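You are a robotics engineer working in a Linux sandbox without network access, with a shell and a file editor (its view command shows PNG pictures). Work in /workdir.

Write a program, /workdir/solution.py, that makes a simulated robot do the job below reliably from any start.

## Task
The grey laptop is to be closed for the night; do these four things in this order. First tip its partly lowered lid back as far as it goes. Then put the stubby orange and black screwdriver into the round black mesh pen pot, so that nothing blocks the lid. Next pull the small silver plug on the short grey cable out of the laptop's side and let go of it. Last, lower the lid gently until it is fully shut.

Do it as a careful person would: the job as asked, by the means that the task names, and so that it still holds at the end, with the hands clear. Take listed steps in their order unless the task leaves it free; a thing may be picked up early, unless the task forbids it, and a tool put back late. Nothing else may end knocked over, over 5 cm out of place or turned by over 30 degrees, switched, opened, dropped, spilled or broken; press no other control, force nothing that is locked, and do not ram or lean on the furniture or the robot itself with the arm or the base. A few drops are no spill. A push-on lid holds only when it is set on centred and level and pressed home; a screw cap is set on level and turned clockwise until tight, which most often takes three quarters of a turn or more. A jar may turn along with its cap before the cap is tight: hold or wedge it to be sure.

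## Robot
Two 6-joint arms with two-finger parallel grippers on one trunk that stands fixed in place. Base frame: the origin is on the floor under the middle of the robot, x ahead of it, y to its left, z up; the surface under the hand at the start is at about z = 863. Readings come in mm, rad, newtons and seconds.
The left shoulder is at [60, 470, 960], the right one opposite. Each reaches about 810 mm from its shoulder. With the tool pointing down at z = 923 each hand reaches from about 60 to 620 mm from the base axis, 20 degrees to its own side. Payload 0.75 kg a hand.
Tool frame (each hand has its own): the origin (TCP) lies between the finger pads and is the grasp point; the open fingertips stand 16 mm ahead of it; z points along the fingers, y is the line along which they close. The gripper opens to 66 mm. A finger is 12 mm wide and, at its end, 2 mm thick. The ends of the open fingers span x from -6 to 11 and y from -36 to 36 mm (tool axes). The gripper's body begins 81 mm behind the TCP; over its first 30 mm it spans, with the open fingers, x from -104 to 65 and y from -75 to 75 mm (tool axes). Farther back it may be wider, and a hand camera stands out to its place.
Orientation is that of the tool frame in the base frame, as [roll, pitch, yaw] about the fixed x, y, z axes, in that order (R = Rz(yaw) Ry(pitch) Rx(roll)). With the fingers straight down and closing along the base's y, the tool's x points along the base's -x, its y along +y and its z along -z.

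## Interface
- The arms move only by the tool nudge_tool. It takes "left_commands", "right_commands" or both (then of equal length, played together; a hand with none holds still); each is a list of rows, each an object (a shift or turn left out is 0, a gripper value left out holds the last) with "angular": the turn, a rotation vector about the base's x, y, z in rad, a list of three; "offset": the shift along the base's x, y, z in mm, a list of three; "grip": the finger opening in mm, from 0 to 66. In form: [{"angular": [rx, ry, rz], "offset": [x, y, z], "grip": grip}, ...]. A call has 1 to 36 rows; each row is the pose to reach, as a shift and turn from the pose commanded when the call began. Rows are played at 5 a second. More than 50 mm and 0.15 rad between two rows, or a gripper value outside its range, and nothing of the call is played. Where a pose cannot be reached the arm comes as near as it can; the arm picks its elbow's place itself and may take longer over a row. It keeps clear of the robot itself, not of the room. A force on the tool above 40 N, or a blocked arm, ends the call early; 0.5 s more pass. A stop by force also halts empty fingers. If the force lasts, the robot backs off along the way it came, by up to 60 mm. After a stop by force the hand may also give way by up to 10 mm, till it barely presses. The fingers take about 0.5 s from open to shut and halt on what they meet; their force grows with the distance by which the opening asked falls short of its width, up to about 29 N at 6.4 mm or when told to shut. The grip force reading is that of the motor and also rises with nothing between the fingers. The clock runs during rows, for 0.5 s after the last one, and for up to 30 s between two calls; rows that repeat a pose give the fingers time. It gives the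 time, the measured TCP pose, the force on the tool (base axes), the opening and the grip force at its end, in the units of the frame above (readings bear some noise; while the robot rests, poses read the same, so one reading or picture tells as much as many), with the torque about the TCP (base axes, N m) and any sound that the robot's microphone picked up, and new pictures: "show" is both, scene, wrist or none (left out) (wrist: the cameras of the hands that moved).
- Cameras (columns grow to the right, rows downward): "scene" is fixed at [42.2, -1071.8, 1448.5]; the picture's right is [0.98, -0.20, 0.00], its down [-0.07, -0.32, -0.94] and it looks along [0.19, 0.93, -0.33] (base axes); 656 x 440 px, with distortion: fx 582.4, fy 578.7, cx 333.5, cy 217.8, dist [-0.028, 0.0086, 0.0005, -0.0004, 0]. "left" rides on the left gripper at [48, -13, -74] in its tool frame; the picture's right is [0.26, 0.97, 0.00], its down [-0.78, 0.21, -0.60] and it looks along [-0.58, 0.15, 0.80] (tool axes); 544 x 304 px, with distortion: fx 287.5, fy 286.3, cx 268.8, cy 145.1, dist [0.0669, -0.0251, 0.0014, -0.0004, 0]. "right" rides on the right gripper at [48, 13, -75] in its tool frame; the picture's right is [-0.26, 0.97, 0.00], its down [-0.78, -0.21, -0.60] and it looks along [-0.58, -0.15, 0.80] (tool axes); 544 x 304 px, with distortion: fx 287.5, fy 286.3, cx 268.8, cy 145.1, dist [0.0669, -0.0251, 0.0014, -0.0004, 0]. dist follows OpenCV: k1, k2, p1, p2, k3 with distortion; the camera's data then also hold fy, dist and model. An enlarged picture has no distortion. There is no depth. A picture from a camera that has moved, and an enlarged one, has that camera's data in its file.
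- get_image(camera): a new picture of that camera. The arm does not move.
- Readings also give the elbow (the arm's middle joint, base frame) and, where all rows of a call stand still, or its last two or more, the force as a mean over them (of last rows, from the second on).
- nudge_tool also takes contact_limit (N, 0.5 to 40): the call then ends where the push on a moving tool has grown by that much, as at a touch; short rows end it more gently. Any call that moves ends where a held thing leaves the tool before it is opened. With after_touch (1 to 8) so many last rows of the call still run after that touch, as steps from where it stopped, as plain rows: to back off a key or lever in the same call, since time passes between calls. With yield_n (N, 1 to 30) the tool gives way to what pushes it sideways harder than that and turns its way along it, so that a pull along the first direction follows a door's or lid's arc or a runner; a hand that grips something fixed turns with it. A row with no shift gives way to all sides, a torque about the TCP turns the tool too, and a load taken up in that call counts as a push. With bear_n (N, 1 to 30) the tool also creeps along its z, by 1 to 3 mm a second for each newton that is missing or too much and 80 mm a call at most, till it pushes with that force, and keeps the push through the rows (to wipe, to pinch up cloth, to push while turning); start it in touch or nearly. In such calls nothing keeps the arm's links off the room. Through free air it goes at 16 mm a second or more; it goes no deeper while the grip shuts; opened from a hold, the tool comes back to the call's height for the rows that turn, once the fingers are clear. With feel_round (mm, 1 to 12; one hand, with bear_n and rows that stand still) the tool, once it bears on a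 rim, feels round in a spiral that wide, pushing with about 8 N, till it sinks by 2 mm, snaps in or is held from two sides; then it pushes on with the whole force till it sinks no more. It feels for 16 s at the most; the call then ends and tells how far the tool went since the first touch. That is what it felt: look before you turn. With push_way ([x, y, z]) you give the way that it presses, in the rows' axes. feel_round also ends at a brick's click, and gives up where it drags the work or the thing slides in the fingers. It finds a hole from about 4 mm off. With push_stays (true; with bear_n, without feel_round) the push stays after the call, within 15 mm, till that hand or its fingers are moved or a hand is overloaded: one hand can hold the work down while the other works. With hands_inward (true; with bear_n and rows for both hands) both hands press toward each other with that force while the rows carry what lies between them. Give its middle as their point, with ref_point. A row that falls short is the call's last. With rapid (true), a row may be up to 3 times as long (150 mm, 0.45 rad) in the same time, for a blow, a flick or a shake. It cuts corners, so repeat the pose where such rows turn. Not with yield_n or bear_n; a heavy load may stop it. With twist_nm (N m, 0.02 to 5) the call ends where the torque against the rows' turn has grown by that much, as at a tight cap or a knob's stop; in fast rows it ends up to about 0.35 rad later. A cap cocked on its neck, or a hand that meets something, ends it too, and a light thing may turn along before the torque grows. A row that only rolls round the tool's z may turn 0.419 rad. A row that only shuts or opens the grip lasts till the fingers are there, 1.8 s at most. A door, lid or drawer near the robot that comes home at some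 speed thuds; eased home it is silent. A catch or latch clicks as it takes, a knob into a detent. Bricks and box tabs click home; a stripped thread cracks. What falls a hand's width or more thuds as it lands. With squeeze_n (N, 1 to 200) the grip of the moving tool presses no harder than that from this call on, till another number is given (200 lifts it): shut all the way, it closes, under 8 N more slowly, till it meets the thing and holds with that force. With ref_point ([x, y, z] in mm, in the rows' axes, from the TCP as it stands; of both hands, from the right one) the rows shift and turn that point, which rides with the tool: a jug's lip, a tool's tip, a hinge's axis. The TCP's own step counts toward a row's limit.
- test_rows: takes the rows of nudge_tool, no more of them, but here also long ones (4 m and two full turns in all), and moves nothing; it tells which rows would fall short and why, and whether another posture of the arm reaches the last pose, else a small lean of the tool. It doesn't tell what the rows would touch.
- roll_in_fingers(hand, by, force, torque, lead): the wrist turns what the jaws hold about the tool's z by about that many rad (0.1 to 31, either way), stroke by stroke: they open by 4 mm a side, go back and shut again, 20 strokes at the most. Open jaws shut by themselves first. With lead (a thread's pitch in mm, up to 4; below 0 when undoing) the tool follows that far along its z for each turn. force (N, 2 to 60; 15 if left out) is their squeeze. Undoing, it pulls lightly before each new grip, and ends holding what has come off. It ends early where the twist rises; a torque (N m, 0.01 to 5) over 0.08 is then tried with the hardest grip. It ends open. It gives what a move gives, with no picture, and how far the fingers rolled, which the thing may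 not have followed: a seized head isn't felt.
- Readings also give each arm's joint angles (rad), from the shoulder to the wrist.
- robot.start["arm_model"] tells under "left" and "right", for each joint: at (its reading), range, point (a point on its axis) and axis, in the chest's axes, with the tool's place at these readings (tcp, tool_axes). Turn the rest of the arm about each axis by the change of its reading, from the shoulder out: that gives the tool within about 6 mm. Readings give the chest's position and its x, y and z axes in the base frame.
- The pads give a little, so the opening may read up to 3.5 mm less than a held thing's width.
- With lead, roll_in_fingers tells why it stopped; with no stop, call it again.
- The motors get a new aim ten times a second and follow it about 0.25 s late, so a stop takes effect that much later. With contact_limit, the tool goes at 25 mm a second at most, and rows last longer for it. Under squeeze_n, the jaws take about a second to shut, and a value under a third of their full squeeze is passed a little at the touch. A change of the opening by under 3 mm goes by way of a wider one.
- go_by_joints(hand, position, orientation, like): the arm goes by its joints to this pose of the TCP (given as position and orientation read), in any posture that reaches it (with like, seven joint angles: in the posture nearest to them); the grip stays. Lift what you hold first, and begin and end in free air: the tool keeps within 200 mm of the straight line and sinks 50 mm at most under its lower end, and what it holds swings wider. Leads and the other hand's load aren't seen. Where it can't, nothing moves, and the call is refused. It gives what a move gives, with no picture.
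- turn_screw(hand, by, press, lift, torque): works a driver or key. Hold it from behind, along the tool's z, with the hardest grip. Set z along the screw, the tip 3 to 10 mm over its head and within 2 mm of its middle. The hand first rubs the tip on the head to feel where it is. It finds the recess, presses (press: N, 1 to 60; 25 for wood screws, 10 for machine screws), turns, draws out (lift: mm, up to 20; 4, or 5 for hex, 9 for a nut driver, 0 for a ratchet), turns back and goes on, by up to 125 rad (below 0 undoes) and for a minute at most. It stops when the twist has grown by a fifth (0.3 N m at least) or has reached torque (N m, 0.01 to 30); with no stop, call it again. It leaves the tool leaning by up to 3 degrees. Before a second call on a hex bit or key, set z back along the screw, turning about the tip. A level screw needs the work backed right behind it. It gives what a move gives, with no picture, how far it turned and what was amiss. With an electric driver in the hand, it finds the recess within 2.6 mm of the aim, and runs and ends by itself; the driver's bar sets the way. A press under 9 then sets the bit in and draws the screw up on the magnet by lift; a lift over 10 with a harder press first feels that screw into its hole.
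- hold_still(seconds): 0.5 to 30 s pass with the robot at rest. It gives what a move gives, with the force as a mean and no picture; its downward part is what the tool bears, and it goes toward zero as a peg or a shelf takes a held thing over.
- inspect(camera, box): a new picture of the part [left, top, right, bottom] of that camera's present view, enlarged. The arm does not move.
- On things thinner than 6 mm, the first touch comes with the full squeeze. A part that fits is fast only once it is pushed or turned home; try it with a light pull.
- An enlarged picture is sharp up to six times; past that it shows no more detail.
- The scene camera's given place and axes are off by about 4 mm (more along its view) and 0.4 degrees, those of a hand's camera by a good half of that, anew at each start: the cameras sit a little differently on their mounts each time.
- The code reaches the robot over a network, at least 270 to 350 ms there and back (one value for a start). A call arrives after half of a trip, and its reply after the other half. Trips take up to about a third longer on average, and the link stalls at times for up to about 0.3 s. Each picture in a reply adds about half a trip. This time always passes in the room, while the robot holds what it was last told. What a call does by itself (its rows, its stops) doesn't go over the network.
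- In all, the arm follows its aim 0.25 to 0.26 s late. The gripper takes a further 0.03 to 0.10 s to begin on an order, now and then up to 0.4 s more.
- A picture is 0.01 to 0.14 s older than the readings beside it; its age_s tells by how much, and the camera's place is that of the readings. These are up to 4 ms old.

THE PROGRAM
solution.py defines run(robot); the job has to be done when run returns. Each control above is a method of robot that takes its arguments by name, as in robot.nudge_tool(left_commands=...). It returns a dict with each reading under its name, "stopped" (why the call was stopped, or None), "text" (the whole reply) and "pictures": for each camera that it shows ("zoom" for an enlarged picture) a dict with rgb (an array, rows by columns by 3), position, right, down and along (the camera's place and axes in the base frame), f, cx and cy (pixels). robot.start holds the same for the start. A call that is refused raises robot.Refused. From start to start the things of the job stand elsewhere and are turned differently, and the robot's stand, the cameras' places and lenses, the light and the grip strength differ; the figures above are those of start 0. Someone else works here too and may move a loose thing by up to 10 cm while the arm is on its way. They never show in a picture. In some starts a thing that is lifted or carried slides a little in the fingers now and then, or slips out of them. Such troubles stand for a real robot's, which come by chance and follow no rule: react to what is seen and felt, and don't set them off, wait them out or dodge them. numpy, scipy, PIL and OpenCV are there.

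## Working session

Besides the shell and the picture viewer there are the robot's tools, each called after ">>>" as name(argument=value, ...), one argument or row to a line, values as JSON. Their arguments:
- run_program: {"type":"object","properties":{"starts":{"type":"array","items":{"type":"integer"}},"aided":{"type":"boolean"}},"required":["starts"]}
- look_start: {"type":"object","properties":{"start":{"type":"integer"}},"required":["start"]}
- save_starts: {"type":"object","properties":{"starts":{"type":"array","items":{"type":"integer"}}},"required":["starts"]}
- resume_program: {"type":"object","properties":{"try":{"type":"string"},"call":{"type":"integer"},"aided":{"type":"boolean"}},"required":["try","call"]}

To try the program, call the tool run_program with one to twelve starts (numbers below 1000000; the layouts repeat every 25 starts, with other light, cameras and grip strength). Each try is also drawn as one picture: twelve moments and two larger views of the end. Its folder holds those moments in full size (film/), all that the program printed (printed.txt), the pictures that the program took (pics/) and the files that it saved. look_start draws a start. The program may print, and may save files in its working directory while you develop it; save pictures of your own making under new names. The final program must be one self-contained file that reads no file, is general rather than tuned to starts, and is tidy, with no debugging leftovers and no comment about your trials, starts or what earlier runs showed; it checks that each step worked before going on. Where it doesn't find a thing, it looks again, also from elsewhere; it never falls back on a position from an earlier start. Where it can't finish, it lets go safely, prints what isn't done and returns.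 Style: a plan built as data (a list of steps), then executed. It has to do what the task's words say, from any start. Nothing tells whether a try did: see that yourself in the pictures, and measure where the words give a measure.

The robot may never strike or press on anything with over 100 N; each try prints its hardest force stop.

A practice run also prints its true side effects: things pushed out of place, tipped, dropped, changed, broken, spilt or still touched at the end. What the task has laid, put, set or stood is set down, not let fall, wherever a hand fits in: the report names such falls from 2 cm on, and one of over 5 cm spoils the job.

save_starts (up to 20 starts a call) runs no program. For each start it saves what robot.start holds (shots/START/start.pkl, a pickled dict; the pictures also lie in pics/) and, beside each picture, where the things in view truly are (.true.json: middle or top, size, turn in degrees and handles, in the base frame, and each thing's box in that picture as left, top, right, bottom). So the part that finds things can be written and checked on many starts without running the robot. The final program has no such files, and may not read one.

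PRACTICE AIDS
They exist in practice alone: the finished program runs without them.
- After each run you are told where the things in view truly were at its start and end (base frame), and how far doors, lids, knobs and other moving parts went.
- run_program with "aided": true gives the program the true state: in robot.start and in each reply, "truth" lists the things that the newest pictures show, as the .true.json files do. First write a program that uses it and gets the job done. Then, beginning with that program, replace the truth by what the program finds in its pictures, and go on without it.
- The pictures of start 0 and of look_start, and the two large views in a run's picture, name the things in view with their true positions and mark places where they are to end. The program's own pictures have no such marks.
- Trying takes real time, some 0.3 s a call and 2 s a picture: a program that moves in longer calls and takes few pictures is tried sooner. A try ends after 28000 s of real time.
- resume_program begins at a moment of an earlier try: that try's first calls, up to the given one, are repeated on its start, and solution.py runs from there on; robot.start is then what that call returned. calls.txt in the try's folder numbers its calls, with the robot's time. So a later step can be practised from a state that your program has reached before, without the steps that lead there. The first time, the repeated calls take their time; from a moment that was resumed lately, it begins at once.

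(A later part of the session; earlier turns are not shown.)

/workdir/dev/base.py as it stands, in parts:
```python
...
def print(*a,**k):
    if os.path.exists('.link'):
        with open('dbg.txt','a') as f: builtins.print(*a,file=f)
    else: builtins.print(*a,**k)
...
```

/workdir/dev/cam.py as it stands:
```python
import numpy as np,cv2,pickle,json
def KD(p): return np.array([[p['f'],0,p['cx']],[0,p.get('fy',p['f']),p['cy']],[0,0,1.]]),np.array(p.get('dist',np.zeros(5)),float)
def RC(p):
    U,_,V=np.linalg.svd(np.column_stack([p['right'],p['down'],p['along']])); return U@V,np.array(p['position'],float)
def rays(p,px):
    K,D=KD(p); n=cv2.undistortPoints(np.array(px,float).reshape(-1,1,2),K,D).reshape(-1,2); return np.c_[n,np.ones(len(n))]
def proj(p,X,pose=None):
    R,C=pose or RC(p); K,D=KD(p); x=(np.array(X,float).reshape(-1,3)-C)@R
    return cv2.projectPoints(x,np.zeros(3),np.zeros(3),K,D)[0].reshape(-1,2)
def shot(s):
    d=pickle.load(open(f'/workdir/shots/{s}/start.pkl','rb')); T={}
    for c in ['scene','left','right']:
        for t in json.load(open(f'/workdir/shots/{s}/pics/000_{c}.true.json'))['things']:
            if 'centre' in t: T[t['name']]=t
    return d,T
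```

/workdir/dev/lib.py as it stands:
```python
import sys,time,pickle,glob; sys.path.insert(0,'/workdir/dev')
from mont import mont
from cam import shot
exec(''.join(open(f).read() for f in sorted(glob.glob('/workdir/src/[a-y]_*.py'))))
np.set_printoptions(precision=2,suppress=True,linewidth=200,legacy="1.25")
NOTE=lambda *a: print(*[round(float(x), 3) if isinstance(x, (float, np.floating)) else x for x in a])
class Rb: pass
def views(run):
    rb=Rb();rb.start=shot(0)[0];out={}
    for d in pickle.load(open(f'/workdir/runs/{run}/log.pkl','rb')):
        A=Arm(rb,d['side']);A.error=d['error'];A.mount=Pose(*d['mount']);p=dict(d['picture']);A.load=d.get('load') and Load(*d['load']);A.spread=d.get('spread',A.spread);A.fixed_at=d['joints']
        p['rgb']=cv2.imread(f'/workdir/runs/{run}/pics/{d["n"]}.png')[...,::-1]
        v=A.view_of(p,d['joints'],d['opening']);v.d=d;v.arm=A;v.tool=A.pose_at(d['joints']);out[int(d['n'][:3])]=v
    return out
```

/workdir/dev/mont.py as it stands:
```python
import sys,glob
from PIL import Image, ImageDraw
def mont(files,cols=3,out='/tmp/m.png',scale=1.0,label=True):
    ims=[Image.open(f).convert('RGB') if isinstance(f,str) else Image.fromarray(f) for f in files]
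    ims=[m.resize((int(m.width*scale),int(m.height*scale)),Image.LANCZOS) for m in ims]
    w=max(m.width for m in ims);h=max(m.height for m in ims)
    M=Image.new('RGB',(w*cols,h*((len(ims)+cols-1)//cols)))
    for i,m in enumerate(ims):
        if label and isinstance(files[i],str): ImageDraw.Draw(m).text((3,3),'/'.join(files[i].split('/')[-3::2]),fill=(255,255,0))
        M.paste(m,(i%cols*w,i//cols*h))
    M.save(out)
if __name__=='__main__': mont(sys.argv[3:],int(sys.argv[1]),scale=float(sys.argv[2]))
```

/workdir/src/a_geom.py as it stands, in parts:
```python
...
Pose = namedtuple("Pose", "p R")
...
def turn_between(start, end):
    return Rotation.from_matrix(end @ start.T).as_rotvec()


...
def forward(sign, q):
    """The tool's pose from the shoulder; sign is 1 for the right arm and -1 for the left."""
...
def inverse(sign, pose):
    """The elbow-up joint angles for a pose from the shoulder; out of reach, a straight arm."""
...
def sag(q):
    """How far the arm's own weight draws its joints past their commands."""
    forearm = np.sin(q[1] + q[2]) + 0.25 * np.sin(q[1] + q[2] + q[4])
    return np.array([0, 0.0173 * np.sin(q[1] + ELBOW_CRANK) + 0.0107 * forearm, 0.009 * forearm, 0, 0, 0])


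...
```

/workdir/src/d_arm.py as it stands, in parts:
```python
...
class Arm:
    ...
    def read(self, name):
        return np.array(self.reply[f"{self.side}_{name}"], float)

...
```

>>> run_program(
  starts=[16,21,35,24,100,101,102,103,104,105],
)

```text
start 16: the program ran to its end; ended at 817 s after 386 calls; force stops 0; side effects: none; picture: runs/013_start16/film.png
truly, at the start (base frame, mm): laptop lid middle [475.0, 53.0, 975.0], turned to 70.0 degrees (shut 0.0, open 130.0); stubby screwdriver middle [379.0, 8.0, 892.0], turned -83.0 degrees; pen pot top [325.0, -173.0, 867.0], turned -90.0 degrees; silver adapter plug middle [530.0, -103.0, 870.0], turned 23.0 degrees; pen pot middle [325.0, -173.0, 912.0], turned -90.0 degrees; brown header bridge wire middle [320.0, -237.0, 899.0]; rear white controller jumper wire middle [372.0, -292.0, 933.0]; orange hook clip jumper wire middle [322.0, -266.0, 899.0]; grey ground jumper wire middle [387.0, -286.0, 931.0]; front white controller jumper wire middle [371.0, -296.0, 925.0]; red supply jumper wire middle [376.0, -300.0, 926.0]; front blue controller jumper wire middle [382.0, -301.0, 927.0]; brown header bridge's front pin middle [310.0, -268.0, 888.0], turned -63.0 degrees; red hook clip middle [301.0, -231.0, 874.0], turned -97.0 degrees; orange signal jumper wire middle [388.0, -294.0, 922.0]; green controller jumper wire middle [394.0, -283.0, 919.0]
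truly, at the end (base frame, mm): laptop lid middle [569.0, 93.0, 955.0], turned to 130.0 degrees (shut 0.0, open 130.0); stubby screwdriver middle [312.0, 103.0, 892.0], turned 83.0 degrees; pen pot top [325.0, -173.0, 867.0], turned -90.0 degrees; silver adapter plug middle [530.0, -103.0, 870.0], turned 23.0 degrees; orange link wire middle [355.0, -342.0, 924.0]; purple link wire middle [343.0, -336.0, 922.0]; yellow sensor jumper wire middle [433.0, -370.0, 954.0]; tall yellow link wire middle [372.0, -329.0, 924.0]; rear white controller jumper wire middle [372.0, -292.0, 933.0]; orange sensor jumper wire middle [442.0, -373.0, 947.0]; red supply jumper wire middle [376.0, -300.0, 926.0]; front blue controller jumper wire middle [382.0, -301.0, 927.0]; front white controller jumper wire middle [371.0, -296.0, 925.0]; long blue link wire middle [401.0, -335.0, 924.0]; teal controller jumper wire middle [373.0, -306.0, 920.0]; grey ground jumper wire middle [387.0, -286.0, 931.0]
truly, parts that move: laptop lid turns from 0 (shut) to 130 (open) degrees: 70 at the start, 70 to 130 on the way, 130 at the end; space key slides from 0 (shut) to 1 (open) mm: -0 at the start, -0 to -0 on the way, -0 at the end; menu key slides from 0 (shut) to 1 (open) mm: -0 at the start, -0 to -0 on the way, -0 at the end; v key slides from 0 (shut) to 1 (open) mm: -0 at the start, -0 to -0 on the way, -0 at the end; b key slides from 0 (shut) to 1 (open) mm: -0 at the start, -0 to -0 on the way, -0 at the end; c key slides from 0 (shut) to 1 (open) mm: -0 at the start, -0 to -0 on the way, -0 at the end; n key slides from 0 (shut) to 1 (open) mm: -0 at the start, -0 to -0 on the way, -0 at the end; right alt key slides from 0 (shut) to 1 (open) mm: -0 at the start, -0 to -0 on the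 way, -0 at the end
Stopped: there is no view into the pen pot. Not done: put the screwdriver into the pen pot, pull the plug, shut the lid.

start 21: the program ran to its end; ended at 265 s after 123 calls; force stops 0; side effects: none; picture: runs/013_start21/film.png
truly, at the start (base frame, mm): laptop lid middle [475.0, 3.0, 975.0], turned to 70.0 degrees (shut 0.0, open 130.0); stubby screwdriver middle [411.0, -121.0, 892.0], turned -141.0 degrees; pen pot top [325.0, -223.0, 867.0], turned -90.0 degrees; silver adapter plug middle [530.0, -153.0, 870.0], turned 23.0 degrees; pen pot middle [325.0, -223.0, 912.0], turned -90.0 degrees; rear white controller jumper wire middle [372.0, -342.0, 933.0]; grey ground jumper wire middle [387.0, -336.0, 931.0]; brown header bridge wire middle [320.0, -287.0, 899.0]; front white controller jumper wire middle [371.0, -346.0, 925.0]; red supply jumper wire middle [376.0, -350.0, 926.0]; front blue controller jumper wire middle [382.0, -351.0, 927.0]; orange hook clip jumper wire middle [322.0, -316.0, 899.0]; orange signal jumper wire middle [388.0, -344.0, 922.0]; green controller jumper wire middle [395.0, -333.0, 919.0]; violet controller jumper wire middle [403.0, -324.0, 916.0]; teal controller jumper wire middle [373.0, -356.0, 920.0]
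truly, at the end (base frame, mm): laptop lid middle [410.0, -24.0, 880.0], turned to -0.0 degrees (shut 0.0, open 130.0); stubby screwdriver middle [328.0, -218.0, 906.0], turned 57.0 degrees; silver adapter plug middle [543.0, -177.0, 867.0], turned 21.0 degrees; purple link wire middle [343.0, -386.0, 922.0]; orange link wire middle [356.0, -392.0, 924.0]; rear white controller jumper wire middle [372.0, -342.0, 933.0]; tall yellow link wire middle [372.0, -379.0, 924.0]; yellow sensor jumper wire middle [433.0, -420.0, 954.0]; red supply jumper wire middle [376.0, -350.0, 926.0]; front white controller jumper wire middle [371.0, -346.0, 925.0]; front blue controller jumper wire middle [382.0, -351.0, 927.0]; grey ground jumper wire middle [387.0, -336.0, 931.0]; teal controller jumper wire middle [373.0, -356.0, 920.0]; long blue link wire middle [401.0, -385.0, 924.0]; lilac link wire middle [378.0, -361.0, 916.0]; orange signal jumper wire middle [388.0, -344.0, 922.0]
truly, parts that move: laptop lid turns from 0 (shut) to 130 (open) degrees: 70 at the start, -0 to 130 on the way, -0 at the end; menu key slides from 0 (shut) to 1 (open) mm: -0 at the start, -0 to -0 on the way, -0 at the end; left alt key slides from 0 (shut) to 1 (open) mm: -0 at the start, -0 to -0 on the way, -0 at the end; x key slides from 0 (shut) to 1 (open) mm: -0 at the start, -0 to -0 on the way, -0 at the end; c key slides from 0 (shut) to 1 (open) mm: -0 at the start, -0 to -0 on the way, -0 at the end; space key slides from 0 (shut) to 1 (open) mm: -0 at the start, -0 to -0 on the way, -0 at the end; left ctrl key slides from 0 (shut) to 1 (open) mm: -0 at the start, -0 to -0 on the way, -0 at the end; z key slides from 0 (shut) to 1 (open) mm: -0 at the start, -0 to -0 on the way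, -0 at the end

start 35: the program ran to its end; ended at 209 s after 99 calls; force stops 0; side effects: none; picture: runs/013_start35/film.png
truly, at the start (base frame, mm): laptop lid middle [425.0, 103.0, 975.0], turned to 70.0 degrees (shut 0.0, open 130.0); stubby screwdriver middle [308.0, 31.0, 892.0], turned 26.0 degrees; pen pot top [275.0, -123.0, 867.0], turned -90.0 degrees; silver adapter plug middle [480.0, -53.0, 870.0], turned 23.0 degrees; ring mint middle [443.0, -404.0, 990.0], turned -90.0 degrees; cardboard shuttle plate middle [465.0, -435.0, 990.0], turned to -0.0 degrees (shut -60.0, open 110.0); cardboard mint feeder middle [478.0, -456.0, 985.0], turned -90.0 degrees; yellow sensor jumper wire middle [383.0, -320.0, 954.0]; orange sensor jumper wire middle [392.0, -323.0, 947.0]; brown servo wire middle [369.0, -506.0, 896.0]; red servo wire middle [369.0, -509.0, 896.0]; yellow servo wire middle [370.0, -512.0, 895.0]; violet sensor jumper wire middle [401.0, -315.0, 944.0]; grey sensor jumper wire middle [409.0, -318.0, 943.0]; teal link wire middle [341.0, -331.0, 909.0]; teal servo jumper wire middle [337.0, -401.0, 882.0]
truly, at the end (base frame, mm): laptop lid middle [360.0, 76.0, 880.0], turned to -0.0 degrees (shut 0.0, open 130.0); stubby screwdriver middle [279.0, -119.0, 906.0], turned 53.0 degrees; pen pot top [275.0, -123.0, 867.0], turned -90.0 degrees; silver adapter plug middle [491.0, -78.0, 867.0], turned 22.0 degrees; ring mint middle [443.0, -404.0, 990.0], turned -90.0 degrees; yellow sensor jumper wire middle [383.0, -320.0, 954.0]; cardboard shuttle plate middle [465.0, -435.0, 990.0], turned to -0.0 degrees (shut -60.0, open 110.0); orange sensor jumper wire middle [392.0, -323.0, 947.0]; cardboard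 mint feeder middle [478.0, -456.0, 985.0], turned -90.0 degrees; orange link wire middle [306.0, -292.0, 924.0]; violet sensor jumper wire middle [401.0, -315.0, 944.0]; purple link wire middle [293.0, -286.0, 922.0]; grey sensor jumper wire middle [409.0, -318.0, 943.0]; teal link wire middle [341.0, -331.0, 909.0]; tall yellow link wire middle [322.0, -279.0, 924.0]; long blue link wire middle [351.0, -285.0, 924.0]
truly, parts that move: laptop lid turns from 0 (shut) to 130 (open) degrees: 70 at the start, -0 to 130 on the way, -0 at the end; cardboard shuttle plate turns from -60 (shut) to 110 (open) degrees: -0 at the start, -0 to -0 on the way, -0 at the end; menu key slides from 0 (shut) to 1 (open) mm: -0 at the start, -0 to -0 on the way, -0 at the end; left alt key slides from 0 (shut) to 1 (open) mm: -0 at the start, -0 to -0 on the way, -0 at the end; x key slides from 0 (shut) to 1 (open) mm: -0 at the start, -0 to -0 on the way, -0 at the end; c key slides from 0 (shut) to 1 (open) mm: -0 at the start, -0 to -0 on the way, -0 at the end; space key slides from 0 (shut) to 1 (open) mm: -0 at the start, -0 to -0 on the way, -0 at the end; left ctrl key slides from 0 (shut) to 1 (open) mm: -0 at the start, -0 to -0 on the way, -0 at the end

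start 24: the program ran to its end; ended at 312 s after 145 calls; force stops 0; side effects: none; picture: runs/013_start24/film.png
truly, at the start (base frame, mm): laptop lid middle [425.0, 53.0, 975.0], turned to 70.0 degrees (shut 0.0, open 130.0); stubby screwdriver middle [352.0, -91.0, 892.0], turned -92.0 degrees; pen pot top [275.0, -173.0, 867.0], turned -90.0 degrees; silver adapter plug middle [480.0, -103.0, 870.0], turned 23.0 degrees; ring mint middle [443.0, -454.0, 990.0], turned -90.0 degrees; cardboard shuttle plate middle [465.0, -485.0, 990.0], turned to -0.0 degrees (shut -60.0, open 110.0); cardboard mint feeder middle [478.0, -506.0, 985.0], turned -90.0 degrees; yellow sensor jumper wire middle [383.0, -370.0, 954.0]; orange sensor jumper wire middle [392.0, -373.0, 947.0]; violet sensor jumper wire middle [401.0, -365.0, 944.0]; grey sensor jumper wire middle [409.0, -368.0, 943.0]; orange link wire middle [306.0, -342.0, 924.0]; teal link wire middle [341.0, -381.0, 909.0]; purple link wire middle [293.0, -336.0, 922.0]; tall yellow link wire middle [322.0, -329.0, 924.0]; long blue link wire middle [351.0, -335.0, 924.0]
truly, at the end (base frame, mm): laptop lid middle [360.0, 25.0, 880.0], turned to -0.0 degrees (shut 0.0, open 130.0); stubby screwdriver middle [275.0, -167.0, 906.0], turned 90.0 degrees; pen pot top [275.0, -173.0, 867.0], turned -90.0 degrees; silver adapter plug middle [492.0, -126.0, 867.0], turned 22.0 degrees; yellow sensor jumper wire middle [383.0, -370.0, 954.0]; ring mint middle [443.0, -454.0, 990.0], turned -90.0 degrees; orange link wire middle [306.0, -342.0, 924.0]; orange sensor jumper wire middle [392.0, -373.0, 947.0]; purple link wire middle [293.0, -336.0, 922.0]; tall yellow link wire middle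 [322.0, -329.0, 924.0]; violet sensor jumper wire middle [401.0, -365.0, 944.0]; rear white controller jumper wire middle [322.0, -292.0, 933.0]; long blue link wire middle [351.0, -335.0, 924.0]; grey sensor jumper wire middle [409.0, -368.0, 943.0]; red supply jumper wire middle [326.0, -300.0, 926.0]; front blue controller jumper wire middle [332.0, -301.0, 927.0]
truly, parts that move: laptop lid turns from 0 (shut) to 130 (open) degrees: 70 at the start, -0 to 130 on the way, -0 at the end; cardboard shuttle plate turns from -60 (shut) to 110 (open) degrees: -0 at the start, -0 to -0 on the way, -0 at the end; space key slides from 0 (shut) to 1 (open) mm: -0 at the start, -0 to -0 on the way, -0 at the end; menu key slides from 0 (shut) to 1 (open) mm: -0 at the start, -0 to -0 on the way, -0 at the end; left shift key slides from 0 (shut) to 1 (open) mm: -0 at the start, -0 to -0 on the way, -0 at the end; slash key slides from 0 (shut) to 1 (open) mm: -0 at the start, -0 to -0 on the way, -0 at the end; caps key slides from 0 (shut) to 1 (open) mm: -0 at the start, -0 to -0 on the way, -0 at the end; tab key slides from 0 (shut) to 1 (open) mm: -0 at the start, -0 to -0 on the way, -0 at the end

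start 100: the program ran to its end; ended at 300 s after 135 calls; force stops 0; side effects: none; picture: runs/013_start100/film.png
truly, at the start (base frame, mm): laptop lid middle [425.0, 53.0, 975.0], turned to 70.0 degrees (shut 0.0, open 130.0); stubby screwdriver middle [310.0, 4.0, 892.0], turned -136.0 degrees; pen pot top [275.0, -173.0, 867.0], turned -90.0 degrees; silver adapter plug middle [480.0, -103.0, 870.0], turned 23.0 degrees; pen pot middle [275.0, -173.0, 912.0], turned -90.0 degrees; rear white controller jumper wire middle [322.0, -292.0, 933.0]; grey ground jumper wire middle [337.0, -286.0, 931.0]; brown header bridge wire middle [270.0, -237.0, 899.0]; fn key middle [300.0, 139.0, 876.0], slid to -0.0 (shut 0.0, open 1.0); left ctrl key middle [307.0, 122.0, 876.0], slid to -0.0 (shut 0.0, open 1.0); left alt key middle [315.0, 104.0, 876.0], slid to -0.0 (shut 0.0, open 1.0); left shift key middle [321.0, 135.0, 876.0], slid to -0.0 (shut 0.0, open 1.0); front white controller jumper wire middle [321.0, -296.0, 925.0]; menu key middle [323.0, 84.0, 876.0], slid to -0.0 (shut 0.0, open 1.0); z key middle [333.0, 107.0, 876.0], slid to -0.0 (shut 0.0, open 1.0); violet controller jumper wire middle [353.0, -274.0, 916.0]
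truly, at the end (base frame, mm): laptop lid middle [360.0, 25.0, 880.0], turned to -0.0 degrees (shut 0.0, open 130.0); stubby screwdriver middle [279.0, -168.0, 906.0], turned 52.0 degrees; pen pot top [275.0, -173.0, 867.0], turned -90.0 degrees; silver adapter plug middle [491.0, -129.0, 867.0], turned 22.0 degrees; yellow sensor jumper wire middle [383.0, -370.0, 954.0]; ring mint middle [443.0, -455.0, 990.0], turned -90.0 degrees; orange sensor jumper wire middle [392.0, -373.0, 947.0]; orange link wire middle [305.0, -342.0, 924.0]; purple link wire middle [293.0, -336.0, 922.0]; tall yellow link wire middle [322.0, -329.0, 924.0]; violet sensor jumper wire middle [401.0, -365.0, 944.0]; rear white controller jumper wire middle [322.0, -292.0, 933.0]; grey sensor jumper wire middle [409.0, -368.0, 943.0]; long blue link wire middle [351.0, -335.0, 924.0]; teal link wire middle [341.0, -381.0, 909.0]; front blue controller jumper wire middle [332.0, -301.0, 927.0]
truly, parts that move: laptop lid turns from 0 (shut) to 130 (open) degrees: 70 at the start, -0 to 130 on the way, -0 at the end; fn key slides from 0 (shut) to 1 (open) mm: -0 at the start, -0 to -0 on the way, -0 at the end; left ctrl key slides from 0 (shut) to 1 (open) mm: -0 at the start, -0 to -0 on the way, -0 at the end; left alt key slides from 0 (shut) to 1 (open) mm: -0 at the start, -0 to -0 on the way, -0 at the end; left shift key slides from 0 (shut) to 1 (open) mm: -0 at the start, -0 to -0 on the way, -0 at the end; menu key slides from 0 (shut) to 1 (open) mm: -0 at the start, -0 to -0 on the way, -0 at the end; z key slides from 0 (shut) to 1 (open) mm: -0 at the start, -0 to -0 on the way, -0 at the end; space key slides from 0 (shut) to 1 (open) mm: -0 at the start, -0 to 0.2 on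 the way, -0 at the end

start 101: the program ran to its end; ended at 213 s after 94 calls; force stops 0; side effects: none; picture: runs/013_start101/film.png
truly, at the start (base frame, mm): laptop lid middle [425.0, 53.0, 975.0], turned to 70.0 degrees (shut 0.0, open 130.0); stubby screwdriver middle [344.0, -21.0, 892.0], turned 128.0 degrees; pen pot top [275.0, -173.0, 867.0], turned -90.0 degrees; silver adapter plug middle [480.0, -103.0, 870.0], turned 23.0 degrees; ring mint middle [443.0, -454.0, 990.0], turned -90.0 degrees; cardboard shuttle plate middle [465.0, -485.0, 990.0], turned to -0.0 degrees (shut -60.0, open 110.0); yellow sensor jumper wire middle [383.0, -370.0, 954.0]; cardboard mint feeder middle [478.0, -506.0, 985.0], turned -90.0 degrees; orange sensor jumper wire middle [392.0, -373.0, 947.0]; violet sensor jumper wire middle [401.0, -365.0, 944.0]; grey sensor jumper wire middle [409.0, -368.0, 943.0]; orange link wire middle [306.0, -342.0, 924.0]; teal link wire middle [341.0, -381.0, 909.0]; purple link wire middle [293.0, -336.0, 922.0]; tall yellow link wire middle [322.0, -329.0, 924.0]; long blue link wire middle [351.0, -335.0, 924.0]
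truly, at the end (base frame, mm): laptop lid middle [361.0, 25.0, 880.0], turned to -0.0 degrees (shut 0.0, open 130.0); stubby screwdriver middle [274.0, -167.0, 906.0], turned 97.0 degrees; pen pot top [275.0, -173.0, 867.0], turned -90.0 degrees; silver adapter plug middle [492.0, -126.0, 867.0], turned 22.0 degrees; yellow sensor jumper wire middle [383.0, -370.0, 954.0]; orange link wire middle [306.0, -342.0, 924.0]; orange sensor jumper wire middle [392.0, -373.0, 947.0]; purple link wire middle [293.0, -336.0, 922.0]; ring mint middle [443.0, -454.0, 990.0], turned -90.0 degrees; tall yellow link wire middle [322.0, -329.0, 924.0]; rear white controller jumper wire middle [322.0, -292.0, 933.0]; violet sensor jumper wire middle [401.0, -365.0, 944.0]; long blue link wire middle [351.0, -335.0, 924.0]; red supply jumper wire middle [326.0, -300.0, 926.0]; front blue controller jumper wire middle [332.0, -301.0, 927.0]; grey sensor jumper wire middle [409.0, -368.0, 943.0]
truly, parts that move: laptop lid turns from 0 (shut) to 130 (open) degrees: 70 at the start, -0 to 130 on the way, -0 at the end; cardboard shuttle plate turns from -60 (shut) to 110 (open) degrees: -0 at the start, -0 to -0 on the way, -0 at the end; left arrow key slides from 0 (shut) to 1 (open) mm: -0 at the start, -0 to -0 on the way, -0 at the end; left shift key slides from 0 (shut) to 1 (open) mm: -0 at the start, -0 to -0 on the way, -0 at the end; slash key slides from 0 (shut) to 1 (open) mm: -0 at the start, -0 to -0 on the way, -0 at the end; caps key slides from 0 (shut) to 1 (open) mm: -0 at the start, -0 to -0 on the way, -0 at the end; apostrophe key slides from 0 (shut) to 1 (open) mm: -0 at the start, -0 to -0 on the way, -0 at the end; tab key slides from 0 (shut) to 1 (open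) mm: -0 at the start, -0 to -0 on the way, -0 at the end

start 102: the program ran to its end; ended at 204 s after 97 calls; force stops 0; side effects: none; picture: runs/013_start102/film.png
truly, at the start (base frame, mm): laptop lid middle [425.0, 103.0, 975.0], turned to 70.0 degrees (shut 0.0, open 130.0); stubby screwdriver middle [318.0, 59.0, 892.0], turned 49.0 degrees; pen pot top [275.0, -123.0, 867.0], turned -90.0 degrees; silver adapter plug middle [480.0, -53.0, 870.0], turned 23.0 degrees; ring mint middle [443.0, -404.0, 990.0], turned -90.0 degrees; cardboard shuttle plate middle [465.0, -435.0, 990.0], turned to -0.0 degrees (shut -60.0, open 110.0); cardboard mint feeder middle [478.0, -456.0, 985.0], turned -90.0 degrees; yellow sensor jumper wire middle [383.0, -320.0, 954.0]; orange sensor jumper wire middle [392.0, -323.0, 947.0]; brown servo wire middle [369.0, -506.0, 896.0]; red servo wire middle [369.0, -509.0, 896.0]; yellow servo wire middle [370.0, -512.0, 895.0]; violet sensor jumper wire middle [401.0, -315.0, 944.0]; grey sensor jumper wire middle [409.0, -318.0, 943.0]; teal link wire middle [341.0, -331.0, 909.0]; teal servo jumper wire middle [337.0, -401.0, 882.0]
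truly, at the end (base frame, mm): laptop lid middle [360.0, 75.0, 880.0], turned to -0.0 degrees (shut 0.0, open 130.0); stubby screwdriver middle [282.0, -124.0, 906.0], turned 10.0 degrees; pen pot top [275.0, -123.0, 867.0], turned -90.0 degrees; silver adapter plug middle [493.0, -78.0, 867.0], turned 21.0 degrees; ring mint middle [443.0, -404.0, 990.0], turned -90.0 degrees; yellow sensor jumper wire middle [383.0, -320.0, 954.0]; orange sensor jumper wire middle [392.0, -323.0, 947.0]; cardboard shuttle plate middle [465.0, -435.0, 990.0], turned to -0.0 degrees (shut -60.0, open 110.0); orange link wire middle [306.0, -292.0, 924.0]; cardboard mint feeder middle [478.0, -456.0, 985.0], turned -90.0 degrees; purple link wire middle [293.0, -286.0, 922.0]; violet sensor jumper wire middle [401.0, -315.0, 944.0]; teal link wire middle [341.0, -331.0, 909.0]; tall yellow link wire middle [322.0, -279.0, 924.0]; grey sensor jumper wire middle [409.0, -318.0, 943.0]; long blue link wire middle [351.0, -285.0, 924.0]
truly, parts that move: laptop lid turns from 0 (shut) to 130 (open) degrees: 70 at the start, -0 to 130 on the way, -0 at the end; cardboard shuttle plate turns from -60 (shut) to 110 (open) degrees: -0 at the start, -0 to -0 on the way, -0 at the end; space key slides from 0 (shut) to 1 (open) mm: -0 at the start, -0 to -0 on the way, -0 at the end; menu key slides from 0 (shut) to 1 (open) mm: -0 at the start, -0 to -0 on the way, -0 at the end; v key slides from 0 (shut) to 1 (open) mm: -0 at the start, -0 to -0 on the way, -0 at the end; b key slides from 0 (shut) to 1 (open) mm: -0 at the start, -0 to -0 on the way, -0 at the end; c key slides from 0 (shut) to 1 (open) mm: -0 at the start, -0 to -0 on the way, -0 at the end; n key slides from 0 (shut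) to 1 (open) mm: -0 at the start, -0 to -0 on the way, -0 at the end

start 103: the program ran to its end; ended at 196 s after 94 calls; force stops 0; side effects: none; picture: runs/013_start103/film.png
truly, at the start (base frame, mm): laptop lid middle [425.0, 103.0, 975.0], turned to 70.0 degrees (shut 0.0, open 130.0); stubby screwdriver middle [292.0, 125.0, 892.0], turned 111.0 degrees; silver adapter plug middle [480.0, -53.0, 870.0], turned 23.0 degrees; ring mint middle [443.0, -404.0, 990.0], turned -90.0 degrees; cardboard shuttle plate middle [465.0, -435.0, 990.0], turned to -0.0 degrees (shut -60.0, open 110.0); cardboard mint feeder middle [478.0, -456.0, 985.0], turned -90.0 degrees; yellow sensor jumper wire middle [383.0, -320.0, 954.0]; orange sensor jumper wire middle [392.0, -323.0, 947.0]; brown servo wire middle [369.0, -506.0, 896.0]; red servo wire middle [369.0, -509.0, 896.0]; yellow servo wire middle [370.0, -512.0, 895.0]; violet sensor jumper wire middle [401.0, -315.0, 944.0]; grey sensor jumper wire middle [409.0, -318.0, 943.0]; teal link wire middle [341.0, -331.0, 909.0]; teal servo jumper wire middle [337.0, -401.0, 882.0]; blue servo jumper wire middle [331.0, -406.0, 878.0]
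truly, at the end (base frame, mm): laptop lid middle [360.0, 75.0, 880.0], turned to -0.0 degrees (shut 0.0, open 130.0); stubby screwdriver middle [275.0, -117.0, 906.0], turned 74.0 degrees; pen pot top [275.0, -123.0, 867.0], turned -90.0 degrees; silver adapter plug middle [493.0, -78.0, 867.0], turned 22.0 degrees; ring mint middle [443.0, -404.0, 990.0], turned -90.0 degrees; yellow sensor jumper wire middle [383.0, -320.0, 954.0]; cardboard shuttle plate middle [465.0, -435.0, 990.0], turned to -0.0 degrees (shut -60.0, open 110.0); orange sensor jumper wire middle [392.0, -323.0, 947.0]; cardboard mint feeder middle [478.0, -456.0, 985.0], turned -90.0 degrees; orange link wire middle [306.0, -292.0, 924.0]; violet sensor jumper wire middle [401.0, -315.0, 944.0]; purple link wire middle [293.0, -286.0, 922.0]; grey sensor jumper wire middle [409.0, -318.0, 943.0]; teal link wire middle [341.0, -331.0, 909.0]; tall yellow link wire middle [322.0, -279.0, 924.0]; long blue link wire middle [351.0, -285.0, 924.0]
truly, parts that move: laptop lid turns from 0 (shut) to 130 (open) degrees: 70 at the start, -0 to 130 on the way, -0 at the end; cardboard shuttle plate turns from -60 (shut) to 110 (open) degrees: -0 at the start, -0 to -0 on the way, -0 at the end; space key slides from 0 (shut) to 1 (open) mm: -0 at the start, -0 to -0 on the way, -0 at the end; b key slides from 0 (shut) to 1 (open) mm: -0 at the start, -0 to -0 on the way, -0 at the end; v key slides from 0 (shut) to 1 (open) mm: -0 at the start, -0 to -0 on the way, -0 at the end; n key slides from 0 (shut) to 1 (open) mm: -0 at the start, -0 to -0 on the way, -0 at the end; menu key slides from 0 (shut) to 1 (open) mm: -0 at the start, -0 to -0 on the way, -0 at the end; c key slides from 0 (shut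) to 1 (open) mm: -0 at the start, -0 to -0 on the way, -0 at the end

start 104: the program ran to its end; ended at 211 s after 98 calls; force stops 0; side effects: none; picture: runs/013_start104/film.png
truly, at the start (base frame, mm): laptop lid middle [425.0, 53.0, 975.0], turned to 70.0 degrees (shut 0.0, open 130.0); stubby screwdriver middle [275.0, 63.0, 892.0], turned 81.0 degrees; pen pot top [275.0, -173.0, 867.0], turned -90.0 degrees; silver adapter plug middle [480.0, -103.0, 870.0], turned 23.0 degrees; ring mint middle [443.0, -454.0, 990.0], turned -90.0 degrees; cardboard shuttle plate middle [465.0, -485.0, 990.0], turned to -0.0 degrees (shut -60.0, open 110.0); cardboard mint feeder middle [478.0, -506.0, 985.0], turned -90.0 degrees; yellow sensor jumper wire middle [383.0, -370.0, 954.0]; orange sensor jumper wire middle [392.0, -373.0, 947.0]; violet sensor jumper wire middle [401.0, -365.0, 944.0]; grey sensor jumper wire middle [409.0, -368.0, 943.0]; teal link wire middle [341.0, -381.0, 909.0]; orange link wire middle [306.0, -342.0, 924.0]; purple link wire middle [293.0, -336.0, 922.0]; tall yellow link wire middle [322.0, -329.0, 924.0]; long blue link wire middle [351.0, -335.0, 924.0]
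truly, at the end (base frame, mm): laptop lid middle [360.0, 25.0, 880.0], turned to -0.0 degrees (shut 0.0, open 130.0); stubby screwdriver middle [274.0, -175.0, 913.0], turned 51.0 degrees; pen pot top [275.0, -173.0, 867.0], turned -90.0 degrees; silver adapter plug middle [491.0, -128.0, 867.0], turned 22.0 degrees; yellow sensor jumper wire middle [383.0, -370.0, 954.0]; ring mint middle [443.0, -454.0, 990.0], turned -90.0 degrees; orange sensor jumper wire middle [392.0, -373.0, 947.0]; orange link wire middle [306.0, -342.0, 924.0]; purple link wire middle [293.0, -336.0, 922.0]; violet sensor jumper wire middle [401.0, -365.0, 944.0]; tall yellow link wire middle [322.0, -329.0, 924.0]; grey sensor jumper wire middle [409.0, -368.0, 943.0]; long blue link wire middle [351.0, -335.0, 924.0]; rear white controller jumper wire middle [322.0, -292.0, 933.0]; teal link wire middle [341.0, -381.0, 909.0]; cardboard shuttle plate middle [465.0, -485.0, 990.0], turned to -0.0 degrees (shut -60.0, open 110.0)
truly, parts that move: laptop lid turns from 0 (shut) to 130 (open) degrees: 70 at the start, -0 to 130 on the way, -0 at the end; cardboard shuttle plate turns from -60 (shut) to 110 (open) degrees: -0 at the start, -0 to -0 on the way, -0 at the end; space key slides from 0 (shut) to 1 (open) mm: -0 at the start, -0 to -0 on the way, -0 at the end; menu key slides from 0 (shut) to 1 (open) mm: -0 at the start, -0 to -0 on the way, -0 at the end; c key slides from 0 (shut) to 1 (open) mm: -0 at the start, -0 to -0 on the way, -0 at the end; right alt key slides from 0 (shut) to 1 (open) mm: -0 at the start, -0 to -0 on the way, -0 at the end; left alt key slides from 0 (shut) to 1 (open) mm: -0 at the start, -0 to -0 on the way, -0 at the end; x key slides from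 0 (shut) to 1 (open) mm: -0 at the start, -0 to -0 on the way, -0 at the end

start 105: the program ran to its end; ended at 206 s after 95 calls; force stops 0; side effects: none; picture: runs/013_start105/film.png
truly, at the start (base frame, mm): laptop lid middle [425.0, 53.0, 975.0], turned to 69.9 degrees (shut 0.0, open 130.0); stubby screwdriver middle [324.0, 64.0, 892.0], turned 131.0 degrees; pen pot top [275.0, -173.0, 867.0], turned -90.0 degrees; silver adapter plug middle [480.0, -103.0, 870.0], turned 23.0 degrees; pen pot middle [275.0, -173.0, 912.0], turned -90.0 degrees; brown header bridge wire middle [270.0, -237.0, 899.0]; rear white controller jumper wire middle [322.0, -292.0, 933.0]; grey ground jumper wire middle [337.0, -286.0, 931.0]; left ctrl key middle [307.0, 122.0, 876.0], slid to -0.0 (shut 0.0, open 1.0); fn key middle [300.0, 139.0, 876.0], slid to -0.0 (shut 0.0, open 1.0); left alt key middle [315.0, 104.0, 876.0], slid to -0.0 (shut 0.0, open 1.0); left shift key middle [321.0, 135.0, 876.0], slid to -0.0 (shut 0.0, open 1.0); menu key middle [323.0, 84.0, 876.0], slid to -0.0 (shut 0.0, open 1.0); front white controller jumper wire middle [321.0, -296.0, 925.0]; z key middle [333.0, 107.0, 876.0], slid to -0.0 (shut 0.0, open 1.0); red supply jumper wire middle [326.0, -300.0, 926.0]
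truly, at the end (base frame, mm): laptop lid middle [360.0, 25.0, 880.0], turned to -0.0 degrees (shut 0.0, open 130.0); stubby screwdriver middle [273.0, -167.0, 906.0], turned 91.0 degrees; pen pot top [275.0, -173.0, 867.0], turned -90.0 degrees; silver adapter plug middle [492.0, -127.0, 867.0], turned 21.0 degrees; yellow sensor jumper wire middle [383.0, -370.0, 954.0]; orange link wire middle [305.0, -342.0, 924.0]; orange sensor jumper wire middle [392.0, -373.0, 947.0]; ring mint middle [443.0, -455.0, 990.0], turned -90.0 degrees; purple link wire middle [293.0, -336.0, 922.0]; tall yellow link wire middle [322.0, -329.0, 924.0]; violet sensor jumper wire middle [401.0, -365.0, 944.0]; rear white controller jumper wire middle [322.0, -292.0, 933.0]; long blue link wire middle [351.0, -335.0, 924.0]; grey sensor jumper wire middle [409.0, -368.0, 943.0]; red supply jumper wire middle [326.0, -300.0, 926.0]; front blue controller jumper wire middle [332.0, -301.0, 927.0]
truly, parts that move: laptop lid turns from 0 (shut) to 130 (open) degrees: 69.9 at the start, -0 to 130 on the way, -0 at the end; left ctrl key slides from 0 (shut) to 1 (open) mm: -0 at the start, -0 to -0 on the way, -0 at the end; fn key slides from 0 (shut) to 1 (open) mm: -0 at the start, -0 to -0 on the way, -0 at the end; left alt key slides from 0 (shut) to 1 (open) mm: -0 at the start, -0 to -0 on the way, -0 at the end; left shift key slides from 0 (shut) to 1 (open) mm: -0 at the start, -0 to -0 on the way, -0 at the end; menu key slides from 0 (shut) to 1 (open) mm: -0 at the start, -0 to -0 on the way, -0 at the end; z key slides from 0 (shut) to 1 (open) mm: -0 at the start, -0 to -0 on the way, -0 at the end; space key slides from 0 (shut) to 1 (open) mm: 0.9 at the start, -0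 to 1 on the way, -0 at the end
```

```bash
cd /workdir && python3 dev/dig.py 013_start16 | cut -c1-1100 | head -4; python3 dev/dig.py 013_start24 013_start104 013_start100| grep PUT | cut -c1-900; python3 dev/dig.py 013 | grep -o '\*\*#[^*]*\*\*' | cut -c1-100 | head
```

```text
013_start16 
  TIP0 lap[512, 73, 863, 23, 71] l[184,184,184] pushed[-4.0,-1.5,2.4] lid130.5(0.24) lid130.2(0.25) 
  PUT0 r[197,196,198] pot(-261,-149 0.43/0.25) sd(-130,27,255° 1.00) sd(-131,27,255° 1.02) GRASP l0>y85,59° sd(-129,27,255° 1.16) sd(-129,27,255° 1.16) atpick[-0.5,-1.6,1.0] **#52 ['stopped in row 4 (left hand): the held thing left the tool; the commanded pose is now the measured one']** sd(-129,38,252° 1.00) sd(-130,37,252° 1.02) GRASP l0>y85,59° sd(-129,38,254° 1.16) sd(-129,37,252° 1.16) atpick[-0.4,-1.1,-0.1] **#78 ['stopped in row 4 (left hand): the held thing left the tool; the commanded pose is now the measured one']** sd(-131,44,251° 1.01) sd(-131,44,251° 1.02) GRASP l0>y85,59° sd(-130,44,251° 1.15) sd(-131,44,251° 1.15) atpick[-0.8,-0.7,1.3] sd(-178,82,61° 1.02) **#117 ['right hand out of reach, approached as far as the arm can: row 1 (row 1: the arm is stretched; short by 8.0 mm and 0.052 rad)']** **#118 ['right hand out of reach, approached as far as the arm can: row 1 (row 1: the arm is stretched; short by 5.0 mm and 0.07 rad)']** sd(-179,82,60° 1.01) GRASP r38 **#119 ['right hand out of reach, approached as far as the arm can: row 1 (row 1: the arm is stretched; short by
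  PUT1 lap[517, 75, 863, 23, 128] JUMP247:11 JUMP249:12 JUMP251:11 r[103,102,103] pot(-259,-149 0.42/0.19) sd-None sd-None sd-None sd-None JUMP268:8 JUMP270:8 JUMP272:7 l[182,182,184] sd(-178,82,61° 1.03) sd(-177,82,61° 1.04) GRASP r38 sd-None sd-None sd-None sd-None sd-None sd(-178,82,62° 1.04) sd(-178,82,61° 1.04) GRASP r38 sd-None sd-None sd-None sd-None sd-None sd(-178,82,62° 1.05) sd(-178,82,61° 1.04) GRASP r38 sd-None sd-None sd-None sd-None sd-None sd(-178,82,61° 1.03) sd(-178,82,61° 1.04) GRASP r38 sd-None sd-None sd-None sd-None sd-None sd(-178,82,60° 1.04) sd(-177,82,62° 1.04) GRASP r38 sd-None sd-None sd-None sd-None sd-None sd(-176,81,62° 1.05) sd(-178,82,61° 1.03) GRASP r38 sd-None pot(-258,-149 0.17/0.13) pot(-259,-149 0.40/0.17) pot(-258,-147 0.17/0.11) pot(-259,-148 0.35/0.19) pot(-259,-148 0.23/0.13) pot(-260,-148 0.41/0.20) !!<run_path>.Trouble: there is no view into the pen pot real[959.1,36.8]
  PUT0 r[188,188,187] pot(-260,-149 0.46/0.21) sd(-128,11,201° 1.04) sd(-128,11,201° 1.05) GRASP l0>y85,59° sd(-127,10,200° 1.16) sd(-127,11,200° 1.18) atpick[-0.5,-0.2,-0.8] sd(-178,85,57° 1.00) sd(-179,86,58° 1.05) GRASP r38 **#69 ['heard: click']** sd(-146,11,44° 1.01) sd(-144,11,44° 1.06) sd(-143,11,404° 1.09) GRASP r38 sd(-145,9,45° 1.03) sd(-145,9,48° 1.03) atpick[-0.0,0.0,-0.1] nofix rimshown[0.3] pot(-258,-148 0.28/0.00) nofix rimshown[0.6] pot(-259,-146 0.35/0.00) inpot[0.1,-1.4,-1.4] pot(-260,-149 0.40/0.16) orangeinpot[683.8] 
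  PUT0 r[188,104,187] pot(-260,-149 0.47/0.23) sd(-183,40,57° 1.06) sd(-184,41,57° 1.07) GRASP r38 sd(-184,41,55° 1.03) sd(-185,40,55° 1.03) atpick[-0.9,0.3,-0.4] nofix rimshown[0.3] pot(-259,-149 0.27/0.00) nofix rimshown[0.6] pot(-261,-149 0.43/0.00) inpot[0.0,-1.0,-2.7] pot(-259,-150 0.43/0.18) orangeinpot[842.5] 
  PUT0 r[187,187,184] pot(-261,-149 0.44/0.16) sd(-143,-74,244° 0.98) sd(-143,-75,244° 1.01) GRASP r0>y50,99° nofix sd(-143,-74,245° 1.14) nofix sd(-143,-75,245° 1.14) atpick[0.8,-0.3,1.1] **#51 ['stopped in row 4 (right hand): the held thing left the tool; the commanded pose is now the measured one']** sd(-132,-71,244° 0.96) sd(-132,-71,244° 1.00) GRASP r0>y50,119° nofix sd(-131,-72,245° 1.15) nofix sd(-131,-71,245° 1.15) atpick[-0.6,-0.1,0.2] sd(-177,47,114° 0.83) sd(-178,47,117° 1.02) GRASP r38 sd(-177,46,117° 1.00) nofix sd(-176,48,118° 1.01) atpick[1.2,-0.4,1.1] nofix rimshown[0.4] pot(-259,-150 0.30/0.00) nofix rimshown[0.6] pot(-260,-149 0.29/0.00) inpot[-0.3,-0.1,-1.9] pot(-260,-149 0.36/0.13) orangeinpot[754.0] 
**#69 ['heard: click']**
**#49 ['heard: click']**
**#52 ['stopped in row 4 (left hand): the held thing left the tool; the commanded pose is now the me
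**#78 ['stopped in row 4 (left hand): the held thing left the tool; the commanded pose is now the me
**#117 ['right hand out of reach, approached as far as the arm can: row 1 (row 1: the arm is stretch
**#118 ['right hand out of reach, approached as far as the arm can: row 1 (row 1: the arm is stretch
**#119 ['right hand out of reach, approached as far as the arm can: row 1 (row 1: the arm is stretch
**#120 ['right hand out of reach, approached as far as the arm can: row 1 (row 1: the arm is stretch
**#121 ['right hand out of reach, approached as far as the arm can: row 1 (row 1: the arm is stretch
**#122 ['right hand out of reach, approached as far as the arm can: row 1 (row 1: the arm is stretch
```

```bash
cd /workdir && cat > /tmp/t.py <<'EOF'
exec(open('/workdir/dev/lib.py').read())
C=pickle.load(open('/workdir/runs/013_start16/calls.pkl','rb'))
R=[c for c in C if c['side']=='right' and 38<=c['n']<=121 and 'show' not in c['k']]
for c in R: print(c['n'],len(c['k']['right_commands']),c['position'],c['joint angles'])
EOF
python3 /tmp/t.py; grep -B4 "#52 " runs/013_start16/dbg.txt | cut -c1-100;  grep -c "left the tool" runs/01*/dbg.txt | grep -v ":0"
```

```text
40 16 [ 274.4 -401.3 1168.1] [ 0.31 -0.41  0.    1.61 -0.01  1.9   0.31]
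57 14 [ 326.   -41.5 1056.7] [1.01 0.47 0.   0.92 0.   1.65 0.03]
59 6 [ 308.2  -11.7 1057.1] [ 1.1   0.58  0.    0.74 -0.07  1.74  0.53]
61 6 [ 332.9  -19.2 1026.9] [1.02 0.54 0.   0.9  0.   1.58 0.02]
63 6 [ 318.7    4.7 1030.2] [ 1.09  0.64  0.    0.72 -0.06  1.68  0.51]
66 16 [ 275.3 -399.8 1167.1] [ 0.32 -0.4   0.    1.61 -0.01  1.9   0.32]
83 14 [ 327.7  -41.2 1055. ] [1.01 0.48 0.   0.91 0.01 1.66 0.02]
85 6 [ 309.4   -9.7 1055.4] [ 1.1   0.61  0.    0.69 -0.06  1.77  0.53]
87 6 [ 329.3  -13.5 1025.5] [1.04 0.56 0.   0.86 0.   1.6  0.02]
89 6 [ 314.4   10.2 1027.7] [ 1.11  0.67  0.    0.67 -0.06  1.71  0.51]
92 16 [ 277.6 -399.4 1165.5] [ 0.32 -0.39  0.    1.6  -0.01  1.9   0.31]
111 14 [ 329.3  -41.3 1053.6] [1.01 0.48 0.   0.91 0.01 1.65 0.03]
113 6 [ 309.    -9.7 1055.1] [ 1.1   0.59  0.    0.71 -0.06  1.76  0.54]
115 6 [ 278.5   51.1 1025.3] [1.17 0.81 0.   0.43 0.   1.78 0.02]
117 9 [ 276.3   54.3 1035.4] [ 1.19  0.86  0.    0.29 -0.02  1.85  0.06]
119 3 [ 280.    50.5 1034.4] [ 1.17  0.87  0.    0.28 -0.01  1.88 -0.03]
120 16 [ 284.2   47.6 1034.8] [ 1.16  0.89  0.    0.24  0.01  1.9  -0.12]
at pick [-0.53 -1.63  0.96]
   #49 113.1 l 3 [-130.4   24.4   38.9] w 35.6 F [-3.1, 4.7, 0.6] 
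   #50 114.6 l 3 [-130.2   23.6   45.2] w 35.6 F [-0.3, -1.1, -7.7] 
   #51 116.0 l 3 [-129.8   23.8   46.1] w 34.5 F [12.9, -16.9, 5.6] 
   #52 118.6 l 4 [-129.2   24.4   77.9] w 0.0 F [-5.1, 6.9, -3.0] ODD ['stopped in row 4 (left hand)
runs/012_start24/dbg.txt:1
runs/013_start16/dbg.txt:2
runs/013_start24/dbg.txt:1
```

```bash
cd /workdir && cat > /tmp/t.py <<'EOF'
exec(open('/workdir/dev/lib.py').read())
for run in ['013_start21','013_start35','013_start100','013_start101','013_start103','013_start24','013_start16']:
    C=pickle.load(open(f'/workdir/runs/{run}/calls.pkl','rb'));o=[]
    for side,sg in(('right',1),('left',-1)):
        aim=None;E=[]
        for c in [c for c in C if c['side']==side]:
            q=np.delete(c['joint angles'],2);g=forward(sg,q-sag(q));r=c['k'][side+'_commands'][-1]
            aim=g if aim is None or c['stopped'] else Pose(aim.p+r['offset'],Rotation.from_rotvec(r['angular']).as_matrix()@aim.R)
            if len(c['k'][side+'_commands'])>5: E.append((np.linalg.norm(aim.p-g.p),np.linalg.norm(turn_between(aim.R,g.R))*100))
        o.append(np.percentile(E,[50,90,100],axis=0).T.round(1).tolist())
    print(run,*o)
EOF
python3 /tmp/t.py
```

```text
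013_start21 [[8.5, 11.6, 12.6], [1.8, 2.7, 3.1]] [[14.8, 23.3, 28.6], [2.4, 3.9, 5.0]]
013_start35 [[10.8, 15.1, 18.4], [2.6, 3.5, 3.7]] [[12.2, 16.5, 25.4], [2.2, 3.5, 5.7]]
013_start100 [[8.8, 11.5, 15.2], [1.8, 2.8, 3.1]] [[6.2, 19.2, 21.4], [3.0, 3.9, 4.9]]
013_start101 [[8.2, 11.1, 16.0], [1.7, 2.4, 3.4]] [[16.8, 20.5, 27.8], [2.6, 3.8, 4.4]]
013_start103 [[10.0, 14.3, 17.6], [1.9, 2.9, 3.6]] [[6.8, 16.3, 19.6], [2.6, 3.5, 3.8]]
013_start24 [[8.0, 12.2, 20.2], [1.7, 2.8, 3.3]] [[13.5, 18.9, 27.9], [2.8, 4.1, 5.1]]
013_start16 [[53.1, 85.0, 385.0], [14.7, 50.7, 113.4]] [[9.5, 14.6, 22.2], [9.5, 10.4, 12.5]]
```

```bash
cd /workdir && cat > /tmp/t.py <<'EOF'
exec(open('/workdir/dev/lib.py').read())
C=pickle.load(open(f'/workdir/runs/013_start16/calls.pkl','rb'));aim=None;sg=-1;side='left'
for c in [c for c in C if c['side']==side]:
    q=np.delete(c['joint angles'],2);g=forward(sg,q-sag(q));r=c['k'][side+'_commands'][-1]
    aim=g if aim is None or c['stopped'] else Pose(aim.p+r['offset'],Rotation.from_rotvec(r['angular']).as_matrix()@aim.R)
    if c['n'] in (51,52,53,54,55,56,67,78,79,80,82): print(c['n'],len(c['k'][side+'_commands']),q,(inverse(sg,aim)+sag(q)-q)*100)
EOF
python3 /tmp/t.py
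```

```text
51 3 [ 0.9   0.7   1.01  0.07  1.45 -0.54] [ 0.82  0.45  2.   -1.39 -2.42  0.68]
52 4 [ 0.9   0.68  0.94  0.07  1.54 -0.55] [ 0. -0.  0. -0. -0.  0.]
53 3 [ 0.9   0.68  0.93  0.07  1.54 -0.55] [-0.01 -0.6   0.4  -0.28 -0.25 -0.04]
54 7 [ 0.9   0.7   0.68  0.07  1.78 -0.54] [-0.09  2.19 -2.08 -0.04  1.13 -0.12]
55 3 [ 0.9   0.7   0.67  0.07  1.78 -0.54] [-0.04 -0.05 -0.58  0.03  0.07 -0.39]
56 15 [ 0.29 -0.41  1.61  0.01  1.89  0.3 ] [ 0.94 -1.67  0.08 -1.23  1.35  0.49]
67 16 [ 0.9   0.64  0.94  0.07  1.6  -0.59] [ 0.41  1.35 -0.91 -0.04 -0.35 -0.68]
78 4 [ 0.9   0.63  1.04  0.07  1.5  -0.59] [-0. -0.  0.  0. -0. -0.]
79 3 [ 0.9   0.63  1.04  0.07  1.5  -0.59] [ 0.07 -0.69  0.25 -0.06 -0.05  0.14]
80 7 [ 0.9   0.63  0.83  0.07  1.71 -0.59] [ 0.13  2.   -1.75 -0.26  1.09 -0.13]
82 15 [ 0.31 -0.41  1.59  0.    1.91  0.3 ] [ 0.05 -0.93 -0.13 -1.23  0.38  0.44]
```

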